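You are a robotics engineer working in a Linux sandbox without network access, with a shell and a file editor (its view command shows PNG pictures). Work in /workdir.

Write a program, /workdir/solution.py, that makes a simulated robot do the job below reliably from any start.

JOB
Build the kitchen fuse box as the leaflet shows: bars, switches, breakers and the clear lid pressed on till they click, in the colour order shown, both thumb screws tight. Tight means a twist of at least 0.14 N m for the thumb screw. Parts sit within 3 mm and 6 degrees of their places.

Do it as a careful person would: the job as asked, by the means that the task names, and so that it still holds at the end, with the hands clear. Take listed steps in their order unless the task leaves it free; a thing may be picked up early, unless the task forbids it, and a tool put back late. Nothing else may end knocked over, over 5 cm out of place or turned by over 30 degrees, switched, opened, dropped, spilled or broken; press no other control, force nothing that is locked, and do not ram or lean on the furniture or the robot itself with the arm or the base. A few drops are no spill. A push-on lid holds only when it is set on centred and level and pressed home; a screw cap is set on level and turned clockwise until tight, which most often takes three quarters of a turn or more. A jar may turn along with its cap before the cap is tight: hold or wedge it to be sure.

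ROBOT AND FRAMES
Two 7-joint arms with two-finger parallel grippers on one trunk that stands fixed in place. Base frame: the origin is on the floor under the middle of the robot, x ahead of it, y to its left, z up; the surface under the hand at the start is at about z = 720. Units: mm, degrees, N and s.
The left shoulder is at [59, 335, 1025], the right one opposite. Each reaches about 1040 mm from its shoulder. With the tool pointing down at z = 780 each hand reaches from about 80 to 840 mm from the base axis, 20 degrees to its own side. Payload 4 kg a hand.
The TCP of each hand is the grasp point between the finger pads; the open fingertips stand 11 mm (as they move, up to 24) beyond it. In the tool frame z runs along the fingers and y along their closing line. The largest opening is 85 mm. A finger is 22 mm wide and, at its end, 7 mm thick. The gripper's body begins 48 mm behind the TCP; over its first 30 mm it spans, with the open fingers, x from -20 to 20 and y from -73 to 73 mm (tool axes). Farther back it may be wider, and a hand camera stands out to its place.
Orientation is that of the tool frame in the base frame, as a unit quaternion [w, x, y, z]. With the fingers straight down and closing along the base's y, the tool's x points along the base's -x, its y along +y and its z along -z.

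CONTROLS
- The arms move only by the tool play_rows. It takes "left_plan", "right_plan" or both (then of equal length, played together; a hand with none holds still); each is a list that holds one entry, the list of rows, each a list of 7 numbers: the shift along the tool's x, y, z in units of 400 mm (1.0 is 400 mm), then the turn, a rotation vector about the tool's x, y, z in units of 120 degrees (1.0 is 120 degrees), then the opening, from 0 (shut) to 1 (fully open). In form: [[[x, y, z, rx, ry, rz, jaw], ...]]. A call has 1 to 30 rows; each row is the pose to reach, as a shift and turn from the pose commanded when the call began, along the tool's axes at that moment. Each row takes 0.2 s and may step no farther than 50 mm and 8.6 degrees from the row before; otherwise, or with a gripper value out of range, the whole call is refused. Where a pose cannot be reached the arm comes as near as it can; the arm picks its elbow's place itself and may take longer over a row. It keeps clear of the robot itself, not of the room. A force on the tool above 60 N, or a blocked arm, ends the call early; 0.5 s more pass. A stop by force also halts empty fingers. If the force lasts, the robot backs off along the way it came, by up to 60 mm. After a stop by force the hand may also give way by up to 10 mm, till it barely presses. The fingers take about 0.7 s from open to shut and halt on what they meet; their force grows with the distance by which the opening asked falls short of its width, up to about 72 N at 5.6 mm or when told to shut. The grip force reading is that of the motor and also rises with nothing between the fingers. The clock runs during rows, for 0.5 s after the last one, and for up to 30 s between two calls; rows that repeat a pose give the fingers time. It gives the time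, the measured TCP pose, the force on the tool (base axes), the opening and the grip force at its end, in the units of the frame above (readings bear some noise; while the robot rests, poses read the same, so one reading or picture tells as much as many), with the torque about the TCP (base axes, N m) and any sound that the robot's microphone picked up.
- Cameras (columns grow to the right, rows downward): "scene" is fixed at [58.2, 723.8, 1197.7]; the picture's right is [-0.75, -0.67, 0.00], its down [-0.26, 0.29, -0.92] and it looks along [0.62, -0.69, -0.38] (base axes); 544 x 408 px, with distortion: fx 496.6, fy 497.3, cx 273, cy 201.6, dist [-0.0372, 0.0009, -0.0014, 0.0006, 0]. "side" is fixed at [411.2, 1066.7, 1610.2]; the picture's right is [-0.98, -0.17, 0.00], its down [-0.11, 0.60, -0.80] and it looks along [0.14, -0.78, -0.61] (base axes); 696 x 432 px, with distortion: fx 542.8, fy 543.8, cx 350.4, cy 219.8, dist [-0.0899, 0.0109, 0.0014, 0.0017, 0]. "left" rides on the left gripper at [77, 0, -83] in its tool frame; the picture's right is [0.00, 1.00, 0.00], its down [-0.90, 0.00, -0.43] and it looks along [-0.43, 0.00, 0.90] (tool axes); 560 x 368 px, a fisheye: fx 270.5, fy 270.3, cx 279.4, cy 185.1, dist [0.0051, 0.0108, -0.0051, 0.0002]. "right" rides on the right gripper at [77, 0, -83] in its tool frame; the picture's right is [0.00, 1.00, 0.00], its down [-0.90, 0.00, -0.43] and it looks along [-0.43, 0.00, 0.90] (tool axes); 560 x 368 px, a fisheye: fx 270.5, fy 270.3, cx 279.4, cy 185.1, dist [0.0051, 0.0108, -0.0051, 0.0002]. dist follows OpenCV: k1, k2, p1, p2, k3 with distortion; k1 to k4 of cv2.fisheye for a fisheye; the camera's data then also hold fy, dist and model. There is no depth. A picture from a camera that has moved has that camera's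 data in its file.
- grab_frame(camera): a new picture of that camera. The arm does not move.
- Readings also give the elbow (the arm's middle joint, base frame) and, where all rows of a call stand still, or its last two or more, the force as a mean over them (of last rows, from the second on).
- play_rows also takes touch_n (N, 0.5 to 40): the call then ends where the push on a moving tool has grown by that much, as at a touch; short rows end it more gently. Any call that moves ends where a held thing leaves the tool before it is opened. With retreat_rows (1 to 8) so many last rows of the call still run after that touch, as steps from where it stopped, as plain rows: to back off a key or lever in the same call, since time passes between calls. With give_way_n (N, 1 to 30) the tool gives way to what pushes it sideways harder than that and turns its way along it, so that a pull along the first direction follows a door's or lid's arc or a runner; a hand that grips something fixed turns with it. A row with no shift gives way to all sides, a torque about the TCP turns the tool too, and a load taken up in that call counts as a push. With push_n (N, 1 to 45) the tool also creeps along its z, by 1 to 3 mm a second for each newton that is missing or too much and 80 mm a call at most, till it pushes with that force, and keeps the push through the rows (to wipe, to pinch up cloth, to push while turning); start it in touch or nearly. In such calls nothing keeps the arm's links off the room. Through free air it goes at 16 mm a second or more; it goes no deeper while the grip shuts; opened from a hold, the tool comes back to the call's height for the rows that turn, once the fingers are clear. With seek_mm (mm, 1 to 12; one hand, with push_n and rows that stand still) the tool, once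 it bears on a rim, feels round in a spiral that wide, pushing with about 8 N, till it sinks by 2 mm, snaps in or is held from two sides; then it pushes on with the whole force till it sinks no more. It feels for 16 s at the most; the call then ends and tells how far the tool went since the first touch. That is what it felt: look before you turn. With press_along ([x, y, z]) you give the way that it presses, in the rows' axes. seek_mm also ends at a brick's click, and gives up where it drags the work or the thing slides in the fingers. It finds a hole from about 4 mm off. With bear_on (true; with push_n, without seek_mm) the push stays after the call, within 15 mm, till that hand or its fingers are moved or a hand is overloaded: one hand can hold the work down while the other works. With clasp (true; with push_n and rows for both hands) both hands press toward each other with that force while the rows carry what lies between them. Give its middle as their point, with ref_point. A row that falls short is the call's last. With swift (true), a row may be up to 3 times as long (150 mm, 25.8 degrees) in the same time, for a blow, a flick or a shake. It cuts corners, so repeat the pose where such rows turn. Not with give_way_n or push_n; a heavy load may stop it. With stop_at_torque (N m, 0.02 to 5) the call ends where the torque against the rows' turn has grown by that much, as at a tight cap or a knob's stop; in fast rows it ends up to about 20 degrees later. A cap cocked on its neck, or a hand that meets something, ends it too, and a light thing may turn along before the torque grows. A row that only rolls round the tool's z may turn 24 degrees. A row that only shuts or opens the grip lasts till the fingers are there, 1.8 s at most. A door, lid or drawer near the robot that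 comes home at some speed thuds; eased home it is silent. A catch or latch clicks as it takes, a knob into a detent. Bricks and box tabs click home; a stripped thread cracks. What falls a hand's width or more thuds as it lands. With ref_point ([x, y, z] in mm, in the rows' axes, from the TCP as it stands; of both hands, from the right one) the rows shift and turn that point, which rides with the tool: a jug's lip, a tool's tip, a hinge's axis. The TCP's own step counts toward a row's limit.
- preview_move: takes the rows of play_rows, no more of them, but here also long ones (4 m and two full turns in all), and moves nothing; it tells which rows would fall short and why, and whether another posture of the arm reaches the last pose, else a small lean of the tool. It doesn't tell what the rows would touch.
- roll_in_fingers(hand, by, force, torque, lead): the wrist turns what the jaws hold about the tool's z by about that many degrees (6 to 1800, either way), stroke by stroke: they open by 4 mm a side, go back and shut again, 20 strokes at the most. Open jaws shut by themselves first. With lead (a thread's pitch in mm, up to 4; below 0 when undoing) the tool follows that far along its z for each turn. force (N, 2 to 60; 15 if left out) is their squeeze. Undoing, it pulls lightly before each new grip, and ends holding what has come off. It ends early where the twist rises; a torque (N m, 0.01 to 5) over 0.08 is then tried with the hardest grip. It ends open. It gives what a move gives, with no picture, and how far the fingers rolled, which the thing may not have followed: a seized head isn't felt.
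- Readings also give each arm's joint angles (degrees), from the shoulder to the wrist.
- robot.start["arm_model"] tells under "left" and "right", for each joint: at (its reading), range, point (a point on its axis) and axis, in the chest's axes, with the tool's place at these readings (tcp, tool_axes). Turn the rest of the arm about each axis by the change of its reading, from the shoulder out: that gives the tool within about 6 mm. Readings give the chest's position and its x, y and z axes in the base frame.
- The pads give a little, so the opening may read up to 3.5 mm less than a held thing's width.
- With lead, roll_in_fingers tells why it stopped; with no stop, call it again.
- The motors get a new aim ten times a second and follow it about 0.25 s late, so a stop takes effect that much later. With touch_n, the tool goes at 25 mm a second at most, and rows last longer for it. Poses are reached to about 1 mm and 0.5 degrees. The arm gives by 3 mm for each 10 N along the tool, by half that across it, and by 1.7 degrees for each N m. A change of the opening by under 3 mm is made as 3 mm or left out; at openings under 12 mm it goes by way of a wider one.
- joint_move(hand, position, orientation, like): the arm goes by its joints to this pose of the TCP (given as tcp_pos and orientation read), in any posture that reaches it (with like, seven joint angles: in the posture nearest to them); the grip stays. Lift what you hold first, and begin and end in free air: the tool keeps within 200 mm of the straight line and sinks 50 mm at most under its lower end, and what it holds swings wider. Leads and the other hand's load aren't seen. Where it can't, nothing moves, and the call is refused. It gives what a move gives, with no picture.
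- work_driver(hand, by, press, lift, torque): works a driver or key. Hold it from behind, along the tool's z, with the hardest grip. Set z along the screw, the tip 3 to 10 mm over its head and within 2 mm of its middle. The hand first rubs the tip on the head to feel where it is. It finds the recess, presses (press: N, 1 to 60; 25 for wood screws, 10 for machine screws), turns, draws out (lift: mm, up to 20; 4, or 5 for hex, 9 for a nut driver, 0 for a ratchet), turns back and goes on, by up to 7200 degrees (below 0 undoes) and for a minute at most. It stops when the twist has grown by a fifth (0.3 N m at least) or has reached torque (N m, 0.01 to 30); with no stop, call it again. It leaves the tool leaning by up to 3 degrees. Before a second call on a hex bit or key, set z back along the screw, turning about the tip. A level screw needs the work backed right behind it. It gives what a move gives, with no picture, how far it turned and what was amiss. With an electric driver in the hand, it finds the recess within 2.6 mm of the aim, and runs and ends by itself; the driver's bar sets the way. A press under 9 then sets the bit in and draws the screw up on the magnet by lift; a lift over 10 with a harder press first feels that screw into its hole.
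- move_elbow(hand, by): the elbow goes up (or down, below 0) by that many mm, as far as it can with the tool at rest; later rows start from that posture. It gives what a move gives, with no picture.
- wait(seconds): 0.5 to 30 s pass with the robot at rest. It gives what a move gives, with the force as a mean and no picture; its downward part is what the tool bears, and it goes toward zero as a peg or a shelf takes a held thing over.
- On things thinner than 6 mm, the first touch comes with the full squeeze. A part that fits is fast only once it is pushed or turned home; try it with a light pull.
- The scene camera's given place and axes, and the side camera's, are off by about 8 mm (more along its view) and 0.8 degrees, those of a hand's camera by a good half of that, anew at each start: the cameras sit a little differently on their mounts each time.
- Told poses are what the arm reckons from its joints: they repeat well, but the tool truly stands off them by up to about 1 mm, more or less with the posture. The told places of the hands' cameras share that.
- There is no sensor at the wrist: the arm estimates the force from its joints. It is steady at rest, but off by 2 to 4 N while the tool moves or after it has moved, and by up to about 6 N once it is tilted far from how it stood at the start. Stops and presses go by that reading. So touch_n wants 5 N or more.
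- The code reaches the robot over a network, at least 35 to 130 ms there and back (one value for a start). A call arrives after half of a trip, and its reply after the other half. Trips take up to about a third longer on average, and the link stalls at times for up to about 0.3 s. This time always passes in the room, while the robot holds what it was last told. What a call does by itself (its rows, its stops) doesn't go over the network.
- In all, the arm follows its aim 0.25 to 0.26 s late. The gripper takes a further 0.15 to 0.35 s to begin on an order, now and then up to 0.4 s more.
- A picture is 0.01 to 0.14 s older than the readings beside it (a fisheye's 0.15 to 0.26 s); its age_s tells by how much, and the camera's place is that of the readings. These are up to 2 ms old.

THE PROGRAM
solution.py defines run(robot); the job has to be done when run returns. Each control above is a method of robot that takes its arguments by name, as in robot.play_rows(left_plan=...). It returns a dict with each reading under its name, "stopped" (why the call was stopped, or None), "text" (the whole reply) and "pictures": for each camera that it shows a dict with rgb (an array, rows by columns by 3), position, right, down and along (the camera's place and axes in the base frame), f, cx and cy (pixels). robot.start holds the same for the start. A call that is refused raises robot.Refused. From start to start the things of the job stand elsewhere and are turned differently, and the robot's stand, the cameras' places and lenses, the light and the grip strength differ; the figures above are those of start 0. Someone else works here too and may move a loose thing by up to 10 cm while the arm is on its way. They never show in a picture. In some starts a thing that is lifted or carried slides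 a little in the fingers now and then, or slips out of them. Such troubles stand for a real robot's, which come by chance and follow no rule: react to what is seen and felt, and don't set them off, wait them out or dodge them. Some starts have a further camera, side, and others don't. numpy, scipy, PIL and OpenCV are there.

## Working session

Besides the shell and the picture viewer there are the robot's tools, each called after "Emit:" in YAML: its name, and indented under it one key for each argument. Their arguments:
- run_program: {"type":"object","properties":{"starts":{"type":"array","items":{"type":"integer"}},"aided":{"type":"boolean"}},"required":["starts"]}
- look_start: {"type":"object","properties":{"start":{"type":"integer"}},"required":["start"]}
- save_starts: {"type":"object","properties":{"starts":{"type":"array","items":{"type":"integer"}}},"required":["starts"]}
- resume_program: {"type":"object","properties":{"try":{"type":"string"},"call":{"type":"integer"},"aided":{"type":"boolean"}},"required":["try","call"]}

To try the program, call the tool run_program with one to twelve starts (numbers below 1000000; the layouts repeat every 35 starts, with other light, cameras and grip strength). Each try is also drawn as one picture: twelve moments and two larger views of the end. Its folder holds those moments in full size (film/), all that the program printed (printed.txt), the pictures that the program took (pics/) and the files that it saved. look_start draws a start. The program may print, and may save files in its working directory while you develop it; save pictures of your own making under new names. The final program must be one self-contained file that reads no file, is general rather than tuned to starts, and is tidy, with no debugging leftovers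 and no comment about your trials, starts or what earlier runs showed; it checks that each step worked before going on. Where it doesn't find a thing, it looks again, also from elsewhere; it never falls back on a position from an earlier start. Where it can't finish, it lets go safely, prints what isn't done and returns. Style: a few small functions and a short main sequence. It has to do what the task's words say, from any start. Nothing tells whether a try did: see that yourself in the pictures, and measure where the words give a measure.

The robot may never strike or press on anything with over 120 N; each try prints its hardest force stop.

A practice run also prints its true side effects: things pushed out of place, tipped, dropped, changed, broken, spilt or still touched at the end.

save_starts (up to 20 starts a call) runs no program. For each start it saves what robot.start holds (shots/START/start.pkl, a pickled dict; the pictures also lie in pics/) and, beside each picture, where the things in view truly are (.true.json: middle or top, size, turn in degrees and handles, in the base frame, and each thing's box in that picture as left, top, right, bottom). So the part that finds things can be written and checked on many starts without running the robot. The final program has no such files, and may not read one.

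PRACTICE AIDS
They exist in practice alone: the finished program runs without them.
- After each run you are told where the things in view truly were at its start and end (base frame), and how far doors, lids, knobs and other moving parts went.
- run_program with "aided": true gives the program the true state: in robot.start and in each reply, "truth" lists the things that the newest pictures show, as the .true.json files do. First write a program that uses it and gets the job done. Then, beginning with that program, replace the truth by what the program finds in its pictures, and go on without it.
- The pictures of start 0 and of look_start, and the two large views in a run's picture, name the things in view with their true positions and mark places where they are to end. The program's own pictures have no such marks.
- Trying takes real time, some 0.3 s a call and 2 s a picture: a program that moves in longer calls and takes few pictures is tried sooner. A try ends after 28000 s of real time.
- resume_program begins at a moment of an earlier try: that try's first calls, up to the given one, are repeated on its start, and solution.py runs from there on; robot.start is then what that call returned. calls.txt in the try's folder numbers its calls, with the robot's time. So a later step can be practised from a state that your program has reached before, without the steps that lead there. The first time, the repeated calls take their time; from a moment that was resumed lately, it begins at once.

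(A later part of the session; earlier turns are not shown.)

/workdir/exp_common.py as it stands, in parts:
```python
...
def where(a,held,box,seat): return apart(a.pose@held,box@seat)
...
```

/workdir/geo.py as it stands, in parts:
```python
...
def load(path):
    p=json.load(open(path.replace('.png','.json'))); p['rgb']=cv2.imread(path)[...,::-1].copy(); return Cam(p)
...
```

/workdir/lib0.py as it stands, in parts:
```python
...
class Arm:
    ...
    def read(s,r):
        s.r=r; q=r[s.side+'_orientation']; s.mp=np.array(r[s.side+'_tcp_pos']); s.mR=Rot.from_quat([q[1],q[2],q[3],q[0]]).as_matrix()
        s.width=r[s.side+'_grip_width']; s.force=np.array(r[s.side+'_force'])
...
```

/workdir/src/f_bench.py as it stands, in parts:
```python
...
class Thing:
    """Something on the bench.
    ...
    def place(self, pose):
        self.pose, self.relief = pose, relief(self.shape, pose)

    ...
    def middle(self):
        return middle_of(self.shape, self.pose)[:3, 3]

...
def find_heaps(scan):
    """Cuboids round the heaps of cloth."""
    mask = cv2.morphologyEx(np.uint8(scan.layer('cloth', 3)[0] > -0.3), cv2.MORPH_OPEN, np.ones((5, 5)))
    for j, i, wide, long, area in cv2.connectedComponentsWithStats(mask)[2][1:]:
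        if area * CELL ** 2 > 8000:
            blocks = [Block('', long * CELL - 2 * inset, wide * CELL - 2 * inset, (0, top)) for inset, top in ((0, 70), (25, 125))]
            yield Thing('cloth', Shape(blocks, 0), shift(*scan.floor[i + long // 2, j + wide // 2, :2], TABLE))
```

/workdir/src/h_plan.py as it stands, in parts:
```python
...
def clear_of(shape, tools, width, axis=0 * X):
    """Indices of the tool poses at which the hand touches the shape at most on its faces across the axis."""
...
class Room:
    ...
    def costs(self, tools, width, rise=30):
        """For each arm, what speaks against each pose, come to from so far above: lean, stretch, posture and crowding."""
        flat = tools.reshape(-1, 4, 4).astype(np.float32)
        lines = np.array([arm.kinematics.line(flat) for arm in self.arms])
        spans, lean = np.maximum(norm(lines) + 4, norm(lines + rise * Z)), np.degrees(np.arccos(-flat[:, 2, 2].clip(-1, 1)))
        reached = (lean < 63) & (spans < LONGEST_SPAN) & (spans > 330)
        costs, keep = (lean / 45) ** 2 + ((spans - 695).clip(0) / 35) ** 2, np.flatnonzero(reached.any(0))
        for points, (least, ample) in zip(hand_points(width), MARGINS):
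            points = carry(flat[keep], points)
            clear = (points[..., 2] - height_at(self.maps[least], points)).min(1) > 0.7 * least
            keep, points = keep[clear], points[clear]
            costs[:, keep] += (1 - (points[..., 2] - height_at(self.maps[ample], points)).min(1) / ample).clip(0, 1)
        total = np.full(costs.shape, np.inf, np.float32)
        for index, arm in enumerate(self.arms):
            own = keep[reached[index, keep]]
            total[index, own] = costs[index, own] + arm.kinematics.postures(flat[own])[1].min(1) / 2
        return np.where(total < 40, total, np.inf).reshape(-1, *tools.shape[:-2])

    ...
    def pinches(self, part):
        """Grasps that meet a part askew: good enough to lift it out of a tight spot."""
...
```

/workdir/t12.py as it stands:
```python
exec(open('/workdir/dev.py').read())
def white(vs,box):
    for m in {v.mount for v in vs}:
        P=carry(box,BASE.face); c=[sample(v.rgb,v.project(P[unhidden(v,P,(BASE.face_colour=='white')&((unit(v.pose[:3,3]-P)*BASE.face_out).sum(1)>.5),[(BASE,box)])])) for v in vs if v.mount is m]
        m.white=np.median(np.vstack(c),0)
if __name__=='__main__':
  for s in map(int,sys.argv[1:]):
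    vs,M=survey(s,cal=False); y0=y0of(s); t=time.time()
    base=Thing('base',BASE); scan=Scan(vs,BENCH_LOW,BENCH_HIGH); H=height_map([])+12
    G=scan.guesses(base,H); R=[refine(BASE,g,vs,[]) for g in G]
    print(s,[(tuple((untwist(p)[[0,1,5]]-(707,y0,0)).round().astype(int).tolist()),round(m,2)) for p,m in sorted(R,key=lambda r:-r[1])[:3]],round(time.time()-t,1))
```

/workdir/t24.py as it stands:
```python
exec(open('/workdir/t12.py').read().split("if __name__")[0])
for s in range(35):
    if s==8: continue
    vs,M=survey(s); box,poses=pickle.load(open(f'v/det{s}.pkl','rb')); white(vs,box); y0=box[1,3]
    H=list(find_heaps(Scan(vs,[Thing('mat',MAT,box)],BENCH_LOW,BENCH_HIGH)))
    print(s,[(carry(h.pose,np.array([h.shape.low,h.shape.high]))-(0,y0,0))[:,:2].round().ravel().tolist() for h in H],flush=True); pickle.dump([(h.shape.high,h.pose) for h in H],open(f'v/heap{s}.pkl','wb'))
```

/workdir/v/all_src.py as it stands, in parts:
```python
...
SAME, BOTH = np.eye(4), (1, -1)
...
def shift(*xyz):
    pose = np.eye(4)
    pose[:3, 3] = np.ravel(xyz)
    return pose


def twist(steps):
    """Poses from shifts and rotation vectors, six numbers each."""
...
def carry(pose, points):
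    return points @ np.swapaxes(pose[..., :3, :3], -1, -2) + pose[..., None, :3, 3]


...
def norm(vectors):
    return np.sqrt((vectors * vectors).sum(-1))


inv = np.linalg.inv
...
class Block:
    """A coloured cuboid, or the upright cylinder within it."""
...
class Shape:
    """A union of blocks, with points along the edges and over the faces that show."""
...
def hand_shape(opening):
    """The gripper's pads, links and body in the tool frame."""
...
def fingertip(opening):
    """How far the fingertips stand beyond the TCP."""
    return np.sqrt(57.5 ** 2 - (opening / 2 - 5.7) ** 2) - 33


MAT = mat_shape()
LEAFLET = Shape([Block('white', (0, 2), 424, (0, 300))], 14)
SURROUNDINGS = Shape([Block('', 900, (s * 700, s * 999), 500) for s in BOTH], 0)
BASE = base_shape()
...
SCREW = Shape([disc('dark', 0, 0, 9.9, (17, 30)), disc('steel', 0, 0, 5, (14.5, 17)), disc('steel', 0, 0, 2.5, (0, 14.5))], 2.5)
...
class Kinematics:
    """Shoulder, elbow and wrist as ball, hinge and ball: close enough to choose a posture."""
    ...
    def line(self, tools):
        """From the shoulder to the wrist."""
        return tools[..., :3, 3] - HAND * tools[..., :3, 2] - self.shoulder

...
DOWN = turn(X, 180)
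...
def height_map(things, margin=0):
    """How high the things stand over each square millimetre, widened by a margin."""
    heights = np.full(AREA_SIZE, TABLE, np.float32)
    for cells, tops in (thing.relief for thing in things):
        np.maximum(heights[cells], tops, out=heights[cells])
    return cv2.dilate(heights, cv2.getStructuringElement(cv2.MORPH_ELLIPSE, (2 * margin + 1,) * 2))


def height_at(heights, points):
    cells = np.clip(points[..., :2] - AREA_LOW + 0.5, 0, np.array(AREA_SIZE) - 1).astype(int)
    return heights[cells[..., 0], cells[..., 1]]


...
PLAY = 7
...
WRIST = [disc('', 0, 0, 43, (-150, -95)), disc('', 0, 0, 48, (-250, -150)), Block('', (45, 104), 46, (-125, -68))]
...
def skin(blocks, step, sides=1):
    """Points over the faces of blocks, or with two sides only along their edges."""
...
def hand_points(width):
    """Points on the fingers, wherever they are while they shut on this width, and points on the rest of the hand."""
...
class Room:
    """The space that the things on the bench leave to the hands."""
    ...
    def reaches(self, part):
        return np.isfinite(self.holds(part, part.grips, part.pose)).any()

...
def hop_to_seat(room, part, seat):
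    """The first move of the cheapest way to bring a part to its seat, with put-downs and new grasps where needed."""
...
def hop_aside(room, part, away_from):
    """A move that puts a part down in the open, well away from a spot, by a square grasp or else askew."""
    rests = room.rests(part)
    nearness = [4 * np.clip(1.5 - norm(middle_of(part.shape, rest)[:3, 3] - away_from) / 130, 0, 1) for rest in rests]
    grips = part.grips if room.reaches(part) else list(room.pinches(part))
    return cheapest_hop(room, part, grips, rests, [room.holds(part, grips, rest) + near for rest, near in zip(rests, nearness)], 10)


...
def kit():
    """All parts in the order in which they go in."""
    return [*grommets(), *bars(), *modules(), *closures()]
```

```bash
cd /workdir; sed -i "s/scan.layer('cloth', 3)\[0\] > -0.3/scan.layer('cloth', 3)[0] > 0.15/" src/f_bench.py; timeout 300 python3 t24.py | awk '{printf "%s; ", $0}' | tr -d '[]' | sed 's/\.0//g'; cat > t21.py <<'E'
exec(open('/workdir/dev.py').read())
class A: pass
def scene(s):
    box,poses=pickle.load(open(f'v/det{s}.pkl','rb')); st=pickle.load(open(f'shots/{s}/start.pkl','rb')); arms=[]
    for side in('left','right'):
        a=A(); a.side=side; a.kinematics=Kinematics(st,side); arms.append(a)
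    box=shift(box[0,3],box[1,3],732)
    fixed=[Thing('mat',MAT,box),Thing('base',BASE,box),Thing('leaflet',LEAFLET,poses[-2]),Thing('s',SURROUNDINGS,box)]
    for h,pose in pickle.load(open(f'v/heap{s}.pkl','rb')): fixed.append(Thing('c',Shape([Block('',2*h[0]-2*i,2*h[1]-2*i,(0,t)) for i,t in((0,70),(25,125))],0),pose))
    for p,pose in zip(PARTS,poses):
        p.pose=None; p.fitted=False
        if pose is not None: p.place(pose)
    return box,arms,fixed
PARTS=kit()
lean=lambda T:round(float(np.degrees(np.arccos(-T[2,2]))))
def desc(h): return f"{h.arm.side[0].upper()}w{h.width:.0f} {lean(h.start@h.grasp)}>{lean(h.target@h.grasp)}"
def roomof(arms,fixed,*skip): return Room(arms,fixed+[q for q in PARTS if q not in skip and q.pose is not None])
def next_hop(arms,fixed,box,p):
    room=roomof(arms,fixed,p); h=hop_to_seat(room,p,box@p.seat)
    if h: return p,h
    near=sorted((q for q in PARTS if q is not p and not q.fitted and q.pose is not None and norm(q.middle-p.middle)<170),key=lambda q:norm(q.middle-p.middle))
    if not room.reaches(p):
      for n,q in enumerate(near):
        if roomof(arms,fixed,p,*near[:n+1]).reaches(p):
            h=hop_aside(roomof(arms,fixed,q),q,p.middle)
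            if h: return q,h
    return p,hop_aside(room,p,p.middle)
if __name__=='__main__':
  for s in map(int,sys.argv[1:]):
    box,arms,fixed=scene(s); out=[]; t=time.time()
    for p in PARTS:
        if p.pose is None: out.append(p.name+' MISSING'); p.place(box@p.seat); continue
        if p.name=='cover':
            for q in PARTS[16:18]:
                if q.middle[0]>box[0,3]+85:
                    h=hop_aside(roomof(arms,fixed,q),q,box[:3,3]); out.append('FETCH '+(desc(h)+' %.1f'%h.cost if h else 'NONE'))
                    if h: q.place(h.target)
        hs=[]
        for k in range(7):
            q,h=next_hop(arms,fixed,box,p)
            if not h: hs.append('NONE'); break
            hs.append((q.name[:5]+':')*(q is not p)+desc(h)); q.place(h.target)
            if norm(q.pose[:2,3]-(box@q.seat)[:2,3])<1: break
        if len(hs)>3 or 'NONE' in hs or ':' in ''.join(hs) or (p.name=='cover' and len(hs)>1): out.append(f"{p.name[:7]} "+','.join(hs))
        p.place(box@p.seat); p.fitted=True
    print(s,'%.0fs'%(time.time()-t),' | '.join(out),flush=True)
E
export OMP_NUM_THREADS=1; (python3 t21.py 0 3 4 5 9 11 12 2 6 7 10 13 14 15 16 17 1 > v/p1.txt 2>&1 &); (python3 t21.py 18 20 21 22 23 26 27 28 30 31 32 33 34 19 24 25 29 > v/p2.txt 2>&1 &); sleep 400; cat v/p1.txt v/p2.txt
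```

```text
0 534, -650, 684, -461; 1 526, -716, 686, -470; 2 526, -664, 734, -463; 3 532, -658, 734, -463; 4 534, -649, 684, -463; 5 513, -660, 723, -462; 6 532, -654, 668, -468; 7 534, -712, 738, -463; 9 532, -648, 674, -462; 10 530, -658, 736, -460; 11 530, -656, 736, -461; 12 525, -707, 723, -461; 13 519, -706, 687, -463; 14 534, -644, 684, -461; 15 531, -662, 735, -461; 16 534, -651, 666, -471; 17 532, -712, 734, -460; 18 531, -665, 687, -461; 19 534, -646, 696, -460; 20 507, -711, 735, -462; 21 532, -652, 686, -463; 22 531, -658, 735, -460; 23 532, -660, 734, -462; 24 530, -701, 688, -464; 25 532, -662, 734, -461; 26 531, -701, 735, -461; 27 534, -651, 666, -468; 28 528, -658, 738, -460; 29 532, -663, 686, -462; 30 520, -684, 734, -465; 31 532, -654, 734, -462; 32 532, -657, 692, -462; 33 532, -658, 734, -460; 34 532, -650, 686, -461; 0 20s green b black:Rw45 1>0,Rw56 15>15,Lw56 60>30,Rw56 15>15
Traceback (most recent call last):
  File "/workdir/t21.py", line 36, in <module>
    h=hop_aside(roomof(arms,fixed,q),q,box[:3,3]); out.append('FETCH '+(desc(h)+' %.1f'%h.cost if h else 'NONE'))
  File "all_src", line 1025, in hop_aside
  File "all_src", line 959, in holds
  File "all_src", line 955, in costs
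ValueError: cannot reshape array of size 0 into shape (24,0)
Traceback (most recent call last):
  File "/workdir/t21.py", line 36, in <module>
    h=hop_aside(roomof(arms,fixed,q),q,box[:3,3]); out.append('FETCH '+(desc(h)+' %.1f'%h.cost if h else 'NONE'))
  File "all_src", line 1025, in hop_aside
  File "all_src", line 959, in holds
  File "all_src", line 955, in costs
ValueError: cannot reshape array of size 0 into shape (24,0)
```

```bash
cd /workdir; sed -i "s/scan.layer('cloth', 3)\[0\] > 0.15/scan.layer('cloth', 3)[0] > -0.05/" src/f_bench.py; sed -i "s/reshape(-1, \*tools.shape\[:-2\])/reshape(len(self.arms), *tools.shape[:-2])/" src/h_plan.py; cat > t25.py <<'E'
exec(open('/workdir/t21.py').read().split("if __name__")[0])
rng=np.random.default_rng(0)
for s in (3,4,11,18,20,21,23,27,28,30,31,32,33,34):
  o=[]
  for idx in (0,15,16):
    box,arms,fixed=scene(s)
    Q=[q for q in PARTS[16:18] if q.middle[0]>box[0,3]+85]
    if not Q: continue
    q=Q[0]
    for p in PARTS[:idx]: p.place(box@p.seat)
    room=roomof(arms,fixed,q); c=carry(q.pose,np.array([[0,0,23.5]]))[0]; n=300000
    R=twist(np.c_[np.zeros((n,5)),rng.uniform(0,360,n)])@twist(np.c_[np.zeros((n,3)),rng.uniform(-12,12,n),np.zeros((n,2))])@twist(np.c_[np.zeros((n,4)),rng.uniform(-50,50,n),np.zeros(n)])@DOWN
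    off=np.c_[rng.uniform(-9,9,n),np.zeros(n),rng.uniform(1.5,8,n)-fingertip(25),np.zeros((n,3))]
    T=shift(c)@R@twist(off); cost=room.costs(T,25,10).min(0); ok=np.isfinite(cost)
    k=clear_of(SCREW,np.float32(inv(q.pose)@T[ok]),25)
    sp=np.min([norm(a.kinematics.line(T[ok])) for a in arms],0)
    o.append((int(ok.sum()),len(k),round(float(sp.min())) if ok.any() else None,sum(len(g.tools) for g in room.pinches(q))))
  print(s,(c-box[:3,3]).round(),c[1].round(),o,flush=True)
E
timeout 550 python3 t25.py
```

```text
3 [122. -65.  -2.] -105.0 [(512, 1, 657, 0), (119, 0, 682, 0), (20, 0, 698, 0)]
4 [117.  27.  -2.] 37.0 [(23, 0, 701, 0), (0, 0, None, 0), (0, 0, None, 0)]
11 [115. -86.  -2.] -76.0 [(17, 0, 710, 0), (3, 0, 719, 0), (0, 0, None, 0)]
18 [112. -72.  -2.] -112.0 [(10, 4, 711, 0), (0, 0, None, 0), (0, 0, None, 0)]
20 [116.  55.  -3.] 65.0 [(25, 0, 711, 0), (1, 0, 726, 0), (0, 0, None, 0)]
21 [126. -67.  -3.] -7.0 [(154, 0, 688, 0), (53, 0, 695, 0), (4, 0, 721, 0)]
23 [ 110. -117.   -2.] -207.0 [(22, 0, 709, 0), (30, 0, 694, 0), (6, 0, 715, 0)]
27 [116. -13.  -2.] -53.0 [(33, 0, 701, 1), (0, 0, None, 0), (0, 0, None, 0)]
28 [ 115. -158.   -3.] -148.0 [(1, 0, 718, 0), (466, 19, 631, 0), (182, 5, 656, 0)]
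30 [118.   9.  -3.] 19.0 [(19, 1, 701, 0), (0, 0, None, 0), (0, 0, None, 0)]
31 [110. -93.  -2.] -183.0 [(7, 0, 719, 0), (1, 0, 721, 0), (0, 0, None, 0)]
32 [145. -14.  -2.] -4.0 [(2261, 153, 620, 30), (969, 104, 647, 13), (92, 9, 700, 2)]
33 [125. -46.  -3.] -36.0 [(209, 0, 683, 1), (70, 0, 692, 0), (3, 0, 718, 0)]
34 [125. -46.  -3.] -36.0 []
```

```bash
cd /workdir; cat > t26.py <<'E'
exec(open('/workdir/t21.py').read().split("if __name__")[0])
rng=np.random.default_rng(0)
def contacts(q,tips):
    L=carry(np.float32(inv(tips)@q.pose),np.float32(np.r_[q.shape.edge,q.shape.face])); x,y,z=np.moveaxis(L,-1,0)
    band=(np.abs(x)<12)&(z<1); core=(np.abs(x)<9.5)&(z<-1.5); out=[]
    for s in BOTH:
        e=np.where(band,s*y,-99).max(1); w=core&(s*y>e[:,None]-1); out.append((w[...,None]*L).sum(1)/w.sum(1)[:,None].clip(1)); out.append(w.any(1)); out.append(s*e)
    a,oa,ea,b,ob,eb=out; width=ea-eb; slant=norm((a-b)[:,[0,2]])/width.clip(1)
    return (ea+eb)/2,width,slant,oa&ob&(width>15)&(slant<.5)
for s in map(int,sys.argv[1:]):
  o=[]
  for idx in (0,15,16):
    box,arms,fixed=scene(s); q=[q for q in PARTS[16:18] if q.middle[0]>box[0,3]+85][0]
    for p in PARTS[:idx]: p.place(box@p.seat)
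    th=fixed+[p for p in PARTS if p is not q and p.pose is not None]; c=carry(q.pose,np.array([[0,0,20]]))[0]; n=400000
    R=twist(np.c_[np.zeros((n,5)),rng.uniform(-50,50,n)])@twist(np.c_[np.zeros((n,3)),rng.uniform(-14,14,n),np.zeros((n,2))])@twist(np.c_[np.zeros((n,4)),rng.uniform(-40,-5,n),np.zeros(n)])@DOWN
    tips=shift(c)@R@twist(np.c_[rng.uniform(-13,13,n),np.zeros(n),rng.uniform(0,8,n),np.zeros((n,3))])
    sp=np.min([norm(a.kinematics.line(tips@shift(0,0,-23.5))) for a in arms],0); tips=tips[(sp<731)&(sp>700)]
    maps={m:height_map(th,m) for m in (1,2,3,5,7)}
    def clear(T,pts,m,v): P=carry(np.float32(T),pts); return (P[...,2]-height_at(maps[m],P)).min(1)>v
    tips=tips[clear(tips@shift(0,0,-23.5),hand_points(26)[0],1,0)][:30000]
    mid,width,slant,ok=contacts(q,tips); tips,mid,width=tips[ok],mid[ok],width[ok]
    T=tips@twist(np.c_[0*mid,mid,0*mid-23.5,np.zeros((len(mid),3))]); res=np.zeros(4,int)
    for w in np.unique(np.ceil(width/3)*3):
        t=T[np.ceil(width/3)*3==w]; t=t[clear(t,hand_points(w)[0],1,.8)][:3000]
        dense=np.r_[skin(hand_shape(w+PLAY).blocks[4:],8,2),skin(WRIST,25)]
        for k,m in enumerate((1,3,5,7)): t=t[clear(t,dense,m,1)]; res[k]+=len(t)
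    o.append(res.tolist())
  print(s,(c-box[:3,3]).round(),c[1].round(),q.pose[:2,2].round(1),o,flush=True)
E
export OMP_NUM_THREADS=1; (timeout 550 python3 t26.py 3 4 11 18 20 21 > v/q1.txt 2>&1 &) ; timeout 550 python3 t26.py 23 27 28 30 31 32 33; sleep 5; cat v/q1.txt
```

```text
23 [ 114. -118.   -2.] -208.0 [-0.9  0.4] [[2355, 1473, 640, 200], [3182, 2525, 1813, 1067], [1826, 1181, 691, 340]]
27 [119. -12.  -2.] -52.0 [-1.  -0.1] [[2559, 1808, 1179, 697], [1516, 894, 442, 162], [516, 256, 98, 40]]
28 [ 115. -162.   -3.] -152.0 [-0.  1.] [[969, 516, 180, 44], [3056, 2870, 2627, 2307], [2505, 2247, 1975, 1681]]
30 [119.  13.  -3.] 23.0 [-0.2 -1. ] [[1074, 754, 452, 247], [473, 229, 88, 35], [104, 36, 5, 1]]
31 [113. -93.  -2.] -183.0 [-1.  0.] [[3062, 2106, 1278, 673], [2369, 1483, 813, 334], [1306, 670, 273, 84]]
32 [141. -14.  -2.] -4.0 [ 1.  -0.1] [[5660, 5407, 5170, 4898], [5268, 4982, 4655, 4293], [2615, 2299, 1934, 1609]]
33 [129. -45.  -2.] -35.0 [-1.  -0.2] [[4096, 3571, 2978, 2317], [3323, 2796, 2223, 1688], [1486, 1078, 716, 406]]
3 [125. -67.  -2.] -107.0 [-0.8  0.6] [[2642, 1840, 1221, 832], [2213, 1553, 999, 556], [807, 551, 369, 219]]
4 [115.  31.  -2.] 41.0 [ 0.4 -0.9] [[685, 435, 256, 141], [264, 130, 56, 12], [99, 44, 15, 0]]
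11 [115. -89.  -2.] -80.0 [0.2 1. ] [[798, 380, 126, 33], [480, 209, 63, 8], [93, 26, 1, 1]]
18 [112. -76.  -2.] -116.0 [-0.1  1. ] [[1467, 910, 460, 174], [807, 397, 137, 16], [264, 90, 21, 0]]
20 [116.  58.  -3.] 68.0 [-0. -1.] [[867, 508, 267, 90], [698, 380, 167, 59], [148, 57, 13, 0]]
21 [124. -70.  -3.] -10.0 [0.5 0.9] [[1345, 972, 754, 589], [909, 658, 507, 351], [328, 179, 67, 31]]
```

```bash
cd /workdir; ls; wc -l src/*.py; cat src/a_geom.py src/b_parts.py
```

```text
005_start0_ba.pkl
011_start0_ba.pkl
ba.py
crop.py
dev.py
dimfit.py
e1.py
e2.py
e3.py
e4.py
exp_common.py
geo.py
lib0.py
meas.py
mont.py
o2.py
o3.py
o4.py
o5.py
ortho.py
pics
runs
shots
solution.py
src
start0
summ.py
t1.py
t10.py
t11.py
t12.py
t13.py
t14.py
t15.py
t16.py
t17.py
t18.py
t19.py
t2.py
t20.py
t21.py
t22.py
t23.py
t24.py
t25.py
t26.py
t3.py
t4.py
t5.py
t6.py
t7.py
t8.py
t9.py
v
  178 src/a_geom.py
   96 src/b_parts.py
  157 src/c_view.py
   59 src/d_kin.py
   65 src/e_arm.py
  310 src/f_bench.py
  160 src/h_plan.py
   64 src/i_kit.py
 1089 total
"""Builds the kitchen fuse box from its kit, finding every part with the two hand cameras."""
import collections
import functools
import itertools

import cv2
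import numpy as np
from scipy.linalg import block_diag
from scipy.spatial.transform import Rotation

# ---------------------------------------------------------------- poses (4 x 4, mm and degrees)

X, Y, Z = np.eye(3)
SAME, BOTH = np.eye(4), (1, -1)
CORNERS = np.array(list(itertools.product(BOTH, repeat=3)))


def turn(axis, degrees):
    """Pose that turns about an axis through the origin."""
    return twist(np.r_[0, 0, 0, np.asarray(axis, float) * degrees])


def shift(*xyz):
    pose = np.eye(4)
    pose[:3, 3] = np.ravel(xyz)
    return pose


def twist(steps):
    """Poses from shifts and rotation vectors, six numbers each."""
    steps = np.asarray(steps, float)
    poses = np.broadcast_to(np.eye(4), steps.shape[:-1] + (4, 4)).copy()
    poses[..., :3, :3] = Rotation.from_rotvec(steps[..., 3:], degrees=True).as_matrix()
    poses[..., :3, 3] = steps[..., :3]
    return poses


def untwist(pose):
    return np.concatenate([pose[..., :3, 3], Rotation.from_matrix(pose[..., :3, :3]).as_rotvec(degrees=True)], -1)


def nudge(pose, steps):
    """The pose shifted along, and turned on the spot about, the base axes."""
    moves = twist(steps)
    out = moves @ pose
    out[..., :3, 3] = pose[..., :3, 3] + moves[..., :3, 3]
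    return out


def apart(pose, other):
    """The step that nudges the other pose on to this one."""
    step = untwist(pose @ inv(other))
    step[..., :3] = pose[..., :3, 3] - other[..., :3, 3]
    return step


def carry(pose, points):
    return points @ np.swapaxes(pose[..., :3, :3], -1, -2) + pose[..., None, :3, 3]


def unit(vectors):
    return vectors / (norm(vectors)[..., None] + 1e-9)


def norm(vectors):
    return np.sqrt((vectors * vectors).sum(-1))


inv = np.linalg.inv


# ---------------------------------------------------------------- shapes

class Block:
    """A coloured cuboid, or the upright cylinder within it."""

    def __init__(self, colour, x, y, z, round_=False):
        spans = np.array([(-s / 2, s / 2) if np.isscalar(s) else sorted(s) for s in (x, y, z)], float)
        self.colour, self.round = colour, round_
        self.mid, self.half = spans.mean(1), (spans[:, 1] - spans[:, 0]) / 2

    def holds(self, points):
        reach = np.abs(points - self.mid) / self.half
        return (reach.max(-1) < 1) & ((norm(reach[..., :2]) < 1) | (not self.round))

    def ring(self, count):
        angles = np.arange(count) * 2 * np.pi / count
        return np.c_[np.cos(angles), np.sin(angles), 0 * angles]

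    def edges(self, step):
        """Points on the edges, each with the normals of the two faces that meet there."""
        if self.round:
            radius, ring = self.half[0], self.ring(24)
            for out, up in itertools.product(self.ring(max(8, int(6.3 * radius / step))), (Z, -Z)):
                yield self.mid + out * radius + up * self.half, up, out
            for a, b in zip(ring, np.roll(ring, 1, 0)):
                for along in spread(self.half[2], step):
                    yield self.mid + unit(a + b) * radius + along * Z, a, b
            return
        for axis, a, b in ((X, Y, Z), (Y, Z, X), (Z, X, Y)):
            for s, t, along in itertools.product((1, -1), (1, -1), spread(self.half @ axis, step)):
                yield self.mid + (s * a + t * b) * self.half + along * axis, s * a, t * b

    def faces(self, step):
        """Points on the faces, with their normals."""
        for axis, a, b in ((X, Y, Z), (Y, Z, X), (Z, X, Y))[2 * self.round:]:
            for s, u, v in itertools.product((1, -1), spread(self.half @ a, step), spread(self.half @ b, step)):
                if not self.round or np.hypot(u, v) < self.half[0]:
                    yield self.mid + s * axis * self.half + u * a + v * b, s * axis
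        if self.round:
            for out, up in itertools.product(self.ring(max(6, int(6.3 * self.half[0] / step))), spread(self.half[2], step)):
                yield self.mid + out * self.half[0] + up * Z, out


def spread(half, step):
    """Evenly spread places along a stretch; none on one that is very short."""
    count = max(1, round(2 * half / step)) if half > 0.6 else 0
    return ((np.arange(count) + 0.5) / max(count, 1) * 2 - 1) * half


def disc(colour, x, y, radius, z):
    return Block(colour, (x - radius, x + radius), (y - radius, y + radius), z, True)


class Shape:
    """A union of blocks, with points along the edges and over the faces that show."""

    def __init__(self, blocks, step=4.0):
        self.blocks, self.step = blocks, step
        self.mids, self.halves = np.array([b.mid for b in blocks]), np.array([b.half for b in blocks])
        self.cores = self.halves * [(0.8, 0.8, 1) if b.round else (1, 1, 1) for b in blocks]
        self.low, self.high = (self.mids - self.halves).min(0), (self.mids + self.halves).max(0)
        self.centre = (self.low + self.high) / 2
        self.corners = (self.mids[:, None] + self.halves[:, None] * CORNERS).reshape(-1, 3)
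        if not step:
            return
        edges, faces = [], []
        for index, block in enumerate(blocks):
            at, a, b = np.array(list(block.edges(step))).transpose(1, 0, 2)
            over_a, over_b, beyond = (self.colour_at(at + 0.05 * d, block) for d in (a - b, b - a, a + b))
            thin = (block.half[2] < 0.6) & (a[:, 2] + b[:, 2] < 0)
            shows = (over_a != block.colour) & (over_b != block.colour) & ((over_a == '') | (over_b == '')) & ~thin
            edges.append(np.c_[at, a, b, np.full(len(at), index)][shows])
            at, out = np.array(list(block.faces(step * 1.3))).transpose(1, 0, 2)
            faces.append(np.c_[at, out, np.full(len(at), index)][self.colour_at(at + 0.05 * out, block) == ''])
        edges, faces = np.vstack(edges), np.vstack(faces)
        self.edge, self.edge_a, self.edge_b, self.edge_block = edges[:, :3], edges[:, 3:6], edges[:, 6:9], edges[:, 9].astype(int)
        self.edge_along = unit(np.cross(self.edge_a, self.edge_b))
        self.edge_group = 3 * self.edge_block + np.abs(self.edge_along).argmax(1)
        self.face, self.face_out, self.face_block = faces[:, :3], faces[:, 3:6], faces[:, 6].astype(int)
        colours = np.array([b.colour for b in blocks])
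        self.edge_colour, self.face_colour = colours[self.edge_block], colours[self.face_block]
        self.pieces = {c: Shape([b for b in blocks if b.colour == c], 0) for c in dict.fromkeys(colours)}

    def colour_at(self, points, skip):
        colours = np.full(len(points), '', object)
        for block in self.blocks:
            if block is not skip:
                colours[block.holds(points)] = block.colour
        return colours

    def hides(self, pose, eye, points):
        """Which of the points the shape hides from the eye."""
        origin = (eye - pose[:3, 3]) @ pose[:3, :3]
        slopes = 1 / ((points - eye) @ pose[:3, :3] + 1e-9)
        hidden = crosses(slopes, self.centre[None] - origin, (self.high - self.low)[None] / 2)
        if hidden.any():
            thick = self.cores.min(1) > 0.3
            hidden[hidden] = crosses(slopes[hidden], self.mids[thick] - origin, self.cores[thick] - 0.15)
        return hidden


def crosses(slopes, mids, halves):
    """Which sight lines from the origin pass through any of the cuboids."""
    enter, leave = 0.0, 0.998
    for slope, mid, half in zip(slopes.T[..., None], mids.T, halves.T):
        enter, leave = np.maximum(enter, mid * slope - half * np.abs(slope)), np.minimum(leave, mid * slope + half * np.abs(slope))
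    return (enter < leave).any(-1)


# ---------------------------------------------------------------- the kit
# Every shape has its origin under its middle and lies as it does in the finished box:
# x towards the back wall, y along the rail, z up.

PITCH, SLOT_PITCH, POST = 18.6, 55, np.array([64, 105])
MAT_THICKNESS = 12


def frame(colour, x, y, inner, wall, z):
    """Four walls round an opening."""
    long, wide = inner[0] / 2, inner[1] / 2
    return ([Block(colour, (x + s * long, x + s * (long + wall)), (y - wide - wall, y + wide + wall), z) for s in BOTH]
            + [Block(colour, (x - long, x + long), (y + s * wide, y + s * (wide + wall)), z) for s in BOTH])


def base_shape():
    cuts = np.sort(np.r_[-125, 125, [k * SLOT_PITCH + s * 13.3 for k in (-1, 0, 1) for s in BOTH]])
    blocks = [Block('white', 170, 250, (0, 3)), Block('white', (-85, -82), 250, (3, 40)), Block('white', (82, 85), 250, (3, 14)),
              *(Block('white', (82, 85), span, (14, 40)) for span in cuts.reshape(4, 2)), Block('steel', 35, 11 * PITCH, (3, 10.5)),
              *frame('blue', 56, 42, (15, 57), 2.8, (3, 9.8)), *frame('green', 56, -42, (15, 57), 2.8, (3, 9.8))]
    for s in BOTH:
        end = 1.5 * PITCH + s * 80.6
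        blocks += [Block('white', 164, (s * 122, s * 125), (3, 40)), Block('grey', 39.6, (s * 102.3, s * 108.2), (3, 29.8)),
                   disc('white', *s * POST, 6.6, (3, 41)), disc('brass', *s * POST, 6.6, (41, 55.8)),
                   Block('orange', (-62.3, -43.7), (end, end + s * 2.7), (3, 12))]
        for t in BOTH:
            blocks += [Block('white', (t * 75, t * 81), (s * 115, s * 121), (3, 52)),
                       Block('orange', (t * 6.6 - 53, t * 9.3 - 53), (end - s * 5.6, end), (3, 12))]
    return Shape(blocks, 5)


@functools.cache
def module_shape(colour, ways):
    """A switch or breaker; the grey one is the blank."""
    body, width = 'grey' if colour == 'grey' else 'white', 18 * ways - 0.2
    blocks = [Block(body, 82, width, (4.6, 49)), Block(body, 45, width, (49, 67)),
              *(Block(body, (s * 18, s * 41), width, (0, 4.6)) for s in BOTH)]
    if colour != 'grey':
        blocks += [Block(colour, (-15.8, -8.4), width - 5.4, (67, 76.5)), Block(colour, (2, 21.2), width - 2.6, (67, 67.1)),
                   *(disc('mark', s * 32, 18 * k - 9 * (ways - 1), 3.4, (49, 49.1)) for s in BOTH for k in range(ways))]
    return Shape(blocks)


def bar_shape(colour):
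    return Shape([Block(colour, 14, 56, (0, 20)), Block('metal', 10, 51.6, (20, 27))], 3)


def cover_shape():
    return Shape([*(Block('white', (s * 23.5, s * 85), 250, (16, 18.8)) for s in BOTH),
                  *(Block('white', 47, (s * 102.8, s * 125), (16, 18.8)) for s in BOTH), *frame('white', 0, 0, (164, 244), 3, (0, 16)),
                  Block('grey', (40.5, 52.5), 109, (18.8, 33)), Block('yellow', (-70, -56), (-20, 80), (18.8, 18.9)),
                  *(disc('mark', *s * POST, 2.5, (18.8, 18.9)) for s in BOTH)], 7)


def mat_shape():
    """The mat with its jig and holders, in the frame of the box."""
    blocks = [Block('mat', (-185, 100), 828, (-MAT_THICKNESS, 0))]
    for s in BOTH:
        blocks += [Block('wood', (s * 86, s * 95), 176, (0, 8)), Block('wood', 118, (s * 126, s * 135), (0, 8)),
                   *frame('wood', -154, s * 30 - 115, (6, 6), 8, (0, 12))]
    return Shape(blocks + [wall for y in (-28, 36, 100) for wall in frame('wood', -167, y, (11, 34), 4.2, (0, 6))], 0)


@functools.cache
def hand_shape(opening):
    """The gripper's pads, links and body in the tool frame."""
    gap, tip = opening / 2, fingertip(opening)
    swing = np.radians(46 * (1 - opening / 85))
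    inner = (13.2, -77.5), (gap + 6.7, tip - 44.5)
    outer = (30.6 + 31.5 * np.cos(swing), -86 + 31.5 * np.sin(swing)), (gap + 24.7, tip - 51)
    blocks = [Block('dark', 22, (s * gap, s * (gap + 7)), (tip - 37.5, tip)) for s in BOTH]
    blocks += [Block('dark', 22, (s * (gap + 7), s * (gap + 12)), (tip - 38, tip - 16)) for s in BOTH]
    for s in BOTH:
        blocks.append(Block('dark', 28, (s * (gap + 2), s * (gap + 31)), (tip - 56, tip - 38)))
        for link, width in ((inner, 39), (outer, 28)):
            blocks += [Block('dark', width, (s * (y - 7), s * (y + 7)), (z - 7, z + 7)) for y, z in np.linspace(*link, 6)]
    return Shape(blocks + [Block('dark', 62, 86, (-95, -66))], 0)


def fingertip(opening):
    """How far the fingertips stand beyond the TCP."""
    return np.sqrt(57.5 ** 2 - (opening / 2 - 5.7) ** 2) - 33


MAT = mat_shape()
LEAFLET = Shape([Block('white', (0, 2), 424, (0, 300))], 14)
SURROUNDINGS = Shape([Block('', 900, (s * 700, s * 999), 500) for s in BOTH], 0)
BASE = base_shape()
COVER = cover_shape()
LID = Shape([Block('clear', 53, 212, (0, 28))], 6)
SCREW = Shape([disc('dark', 0, 0, 9.9, (17, 30)), disc('steel', 0, 0, 5, (14.5, 17)), disc('steel', 0, 0, 2.5, (0, 14.5))], 2.5)
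GROMMET = Shape([*(Block('dark', (s * 2, s * 5), 31.8, (0, 28.8)) for s in BOTH), Block('dark', 4, 25.6, (3, 28.8))], 3)
BUSBAR = Shape([Block('orange', 12, 160, (0, 21.6)),
                *(Block('orange', (6, 26), (y - 2.5, y + 2.5), (0, 1.4)) for y in (np.arange(8) - 3.5) * PITCH)], 5)
```

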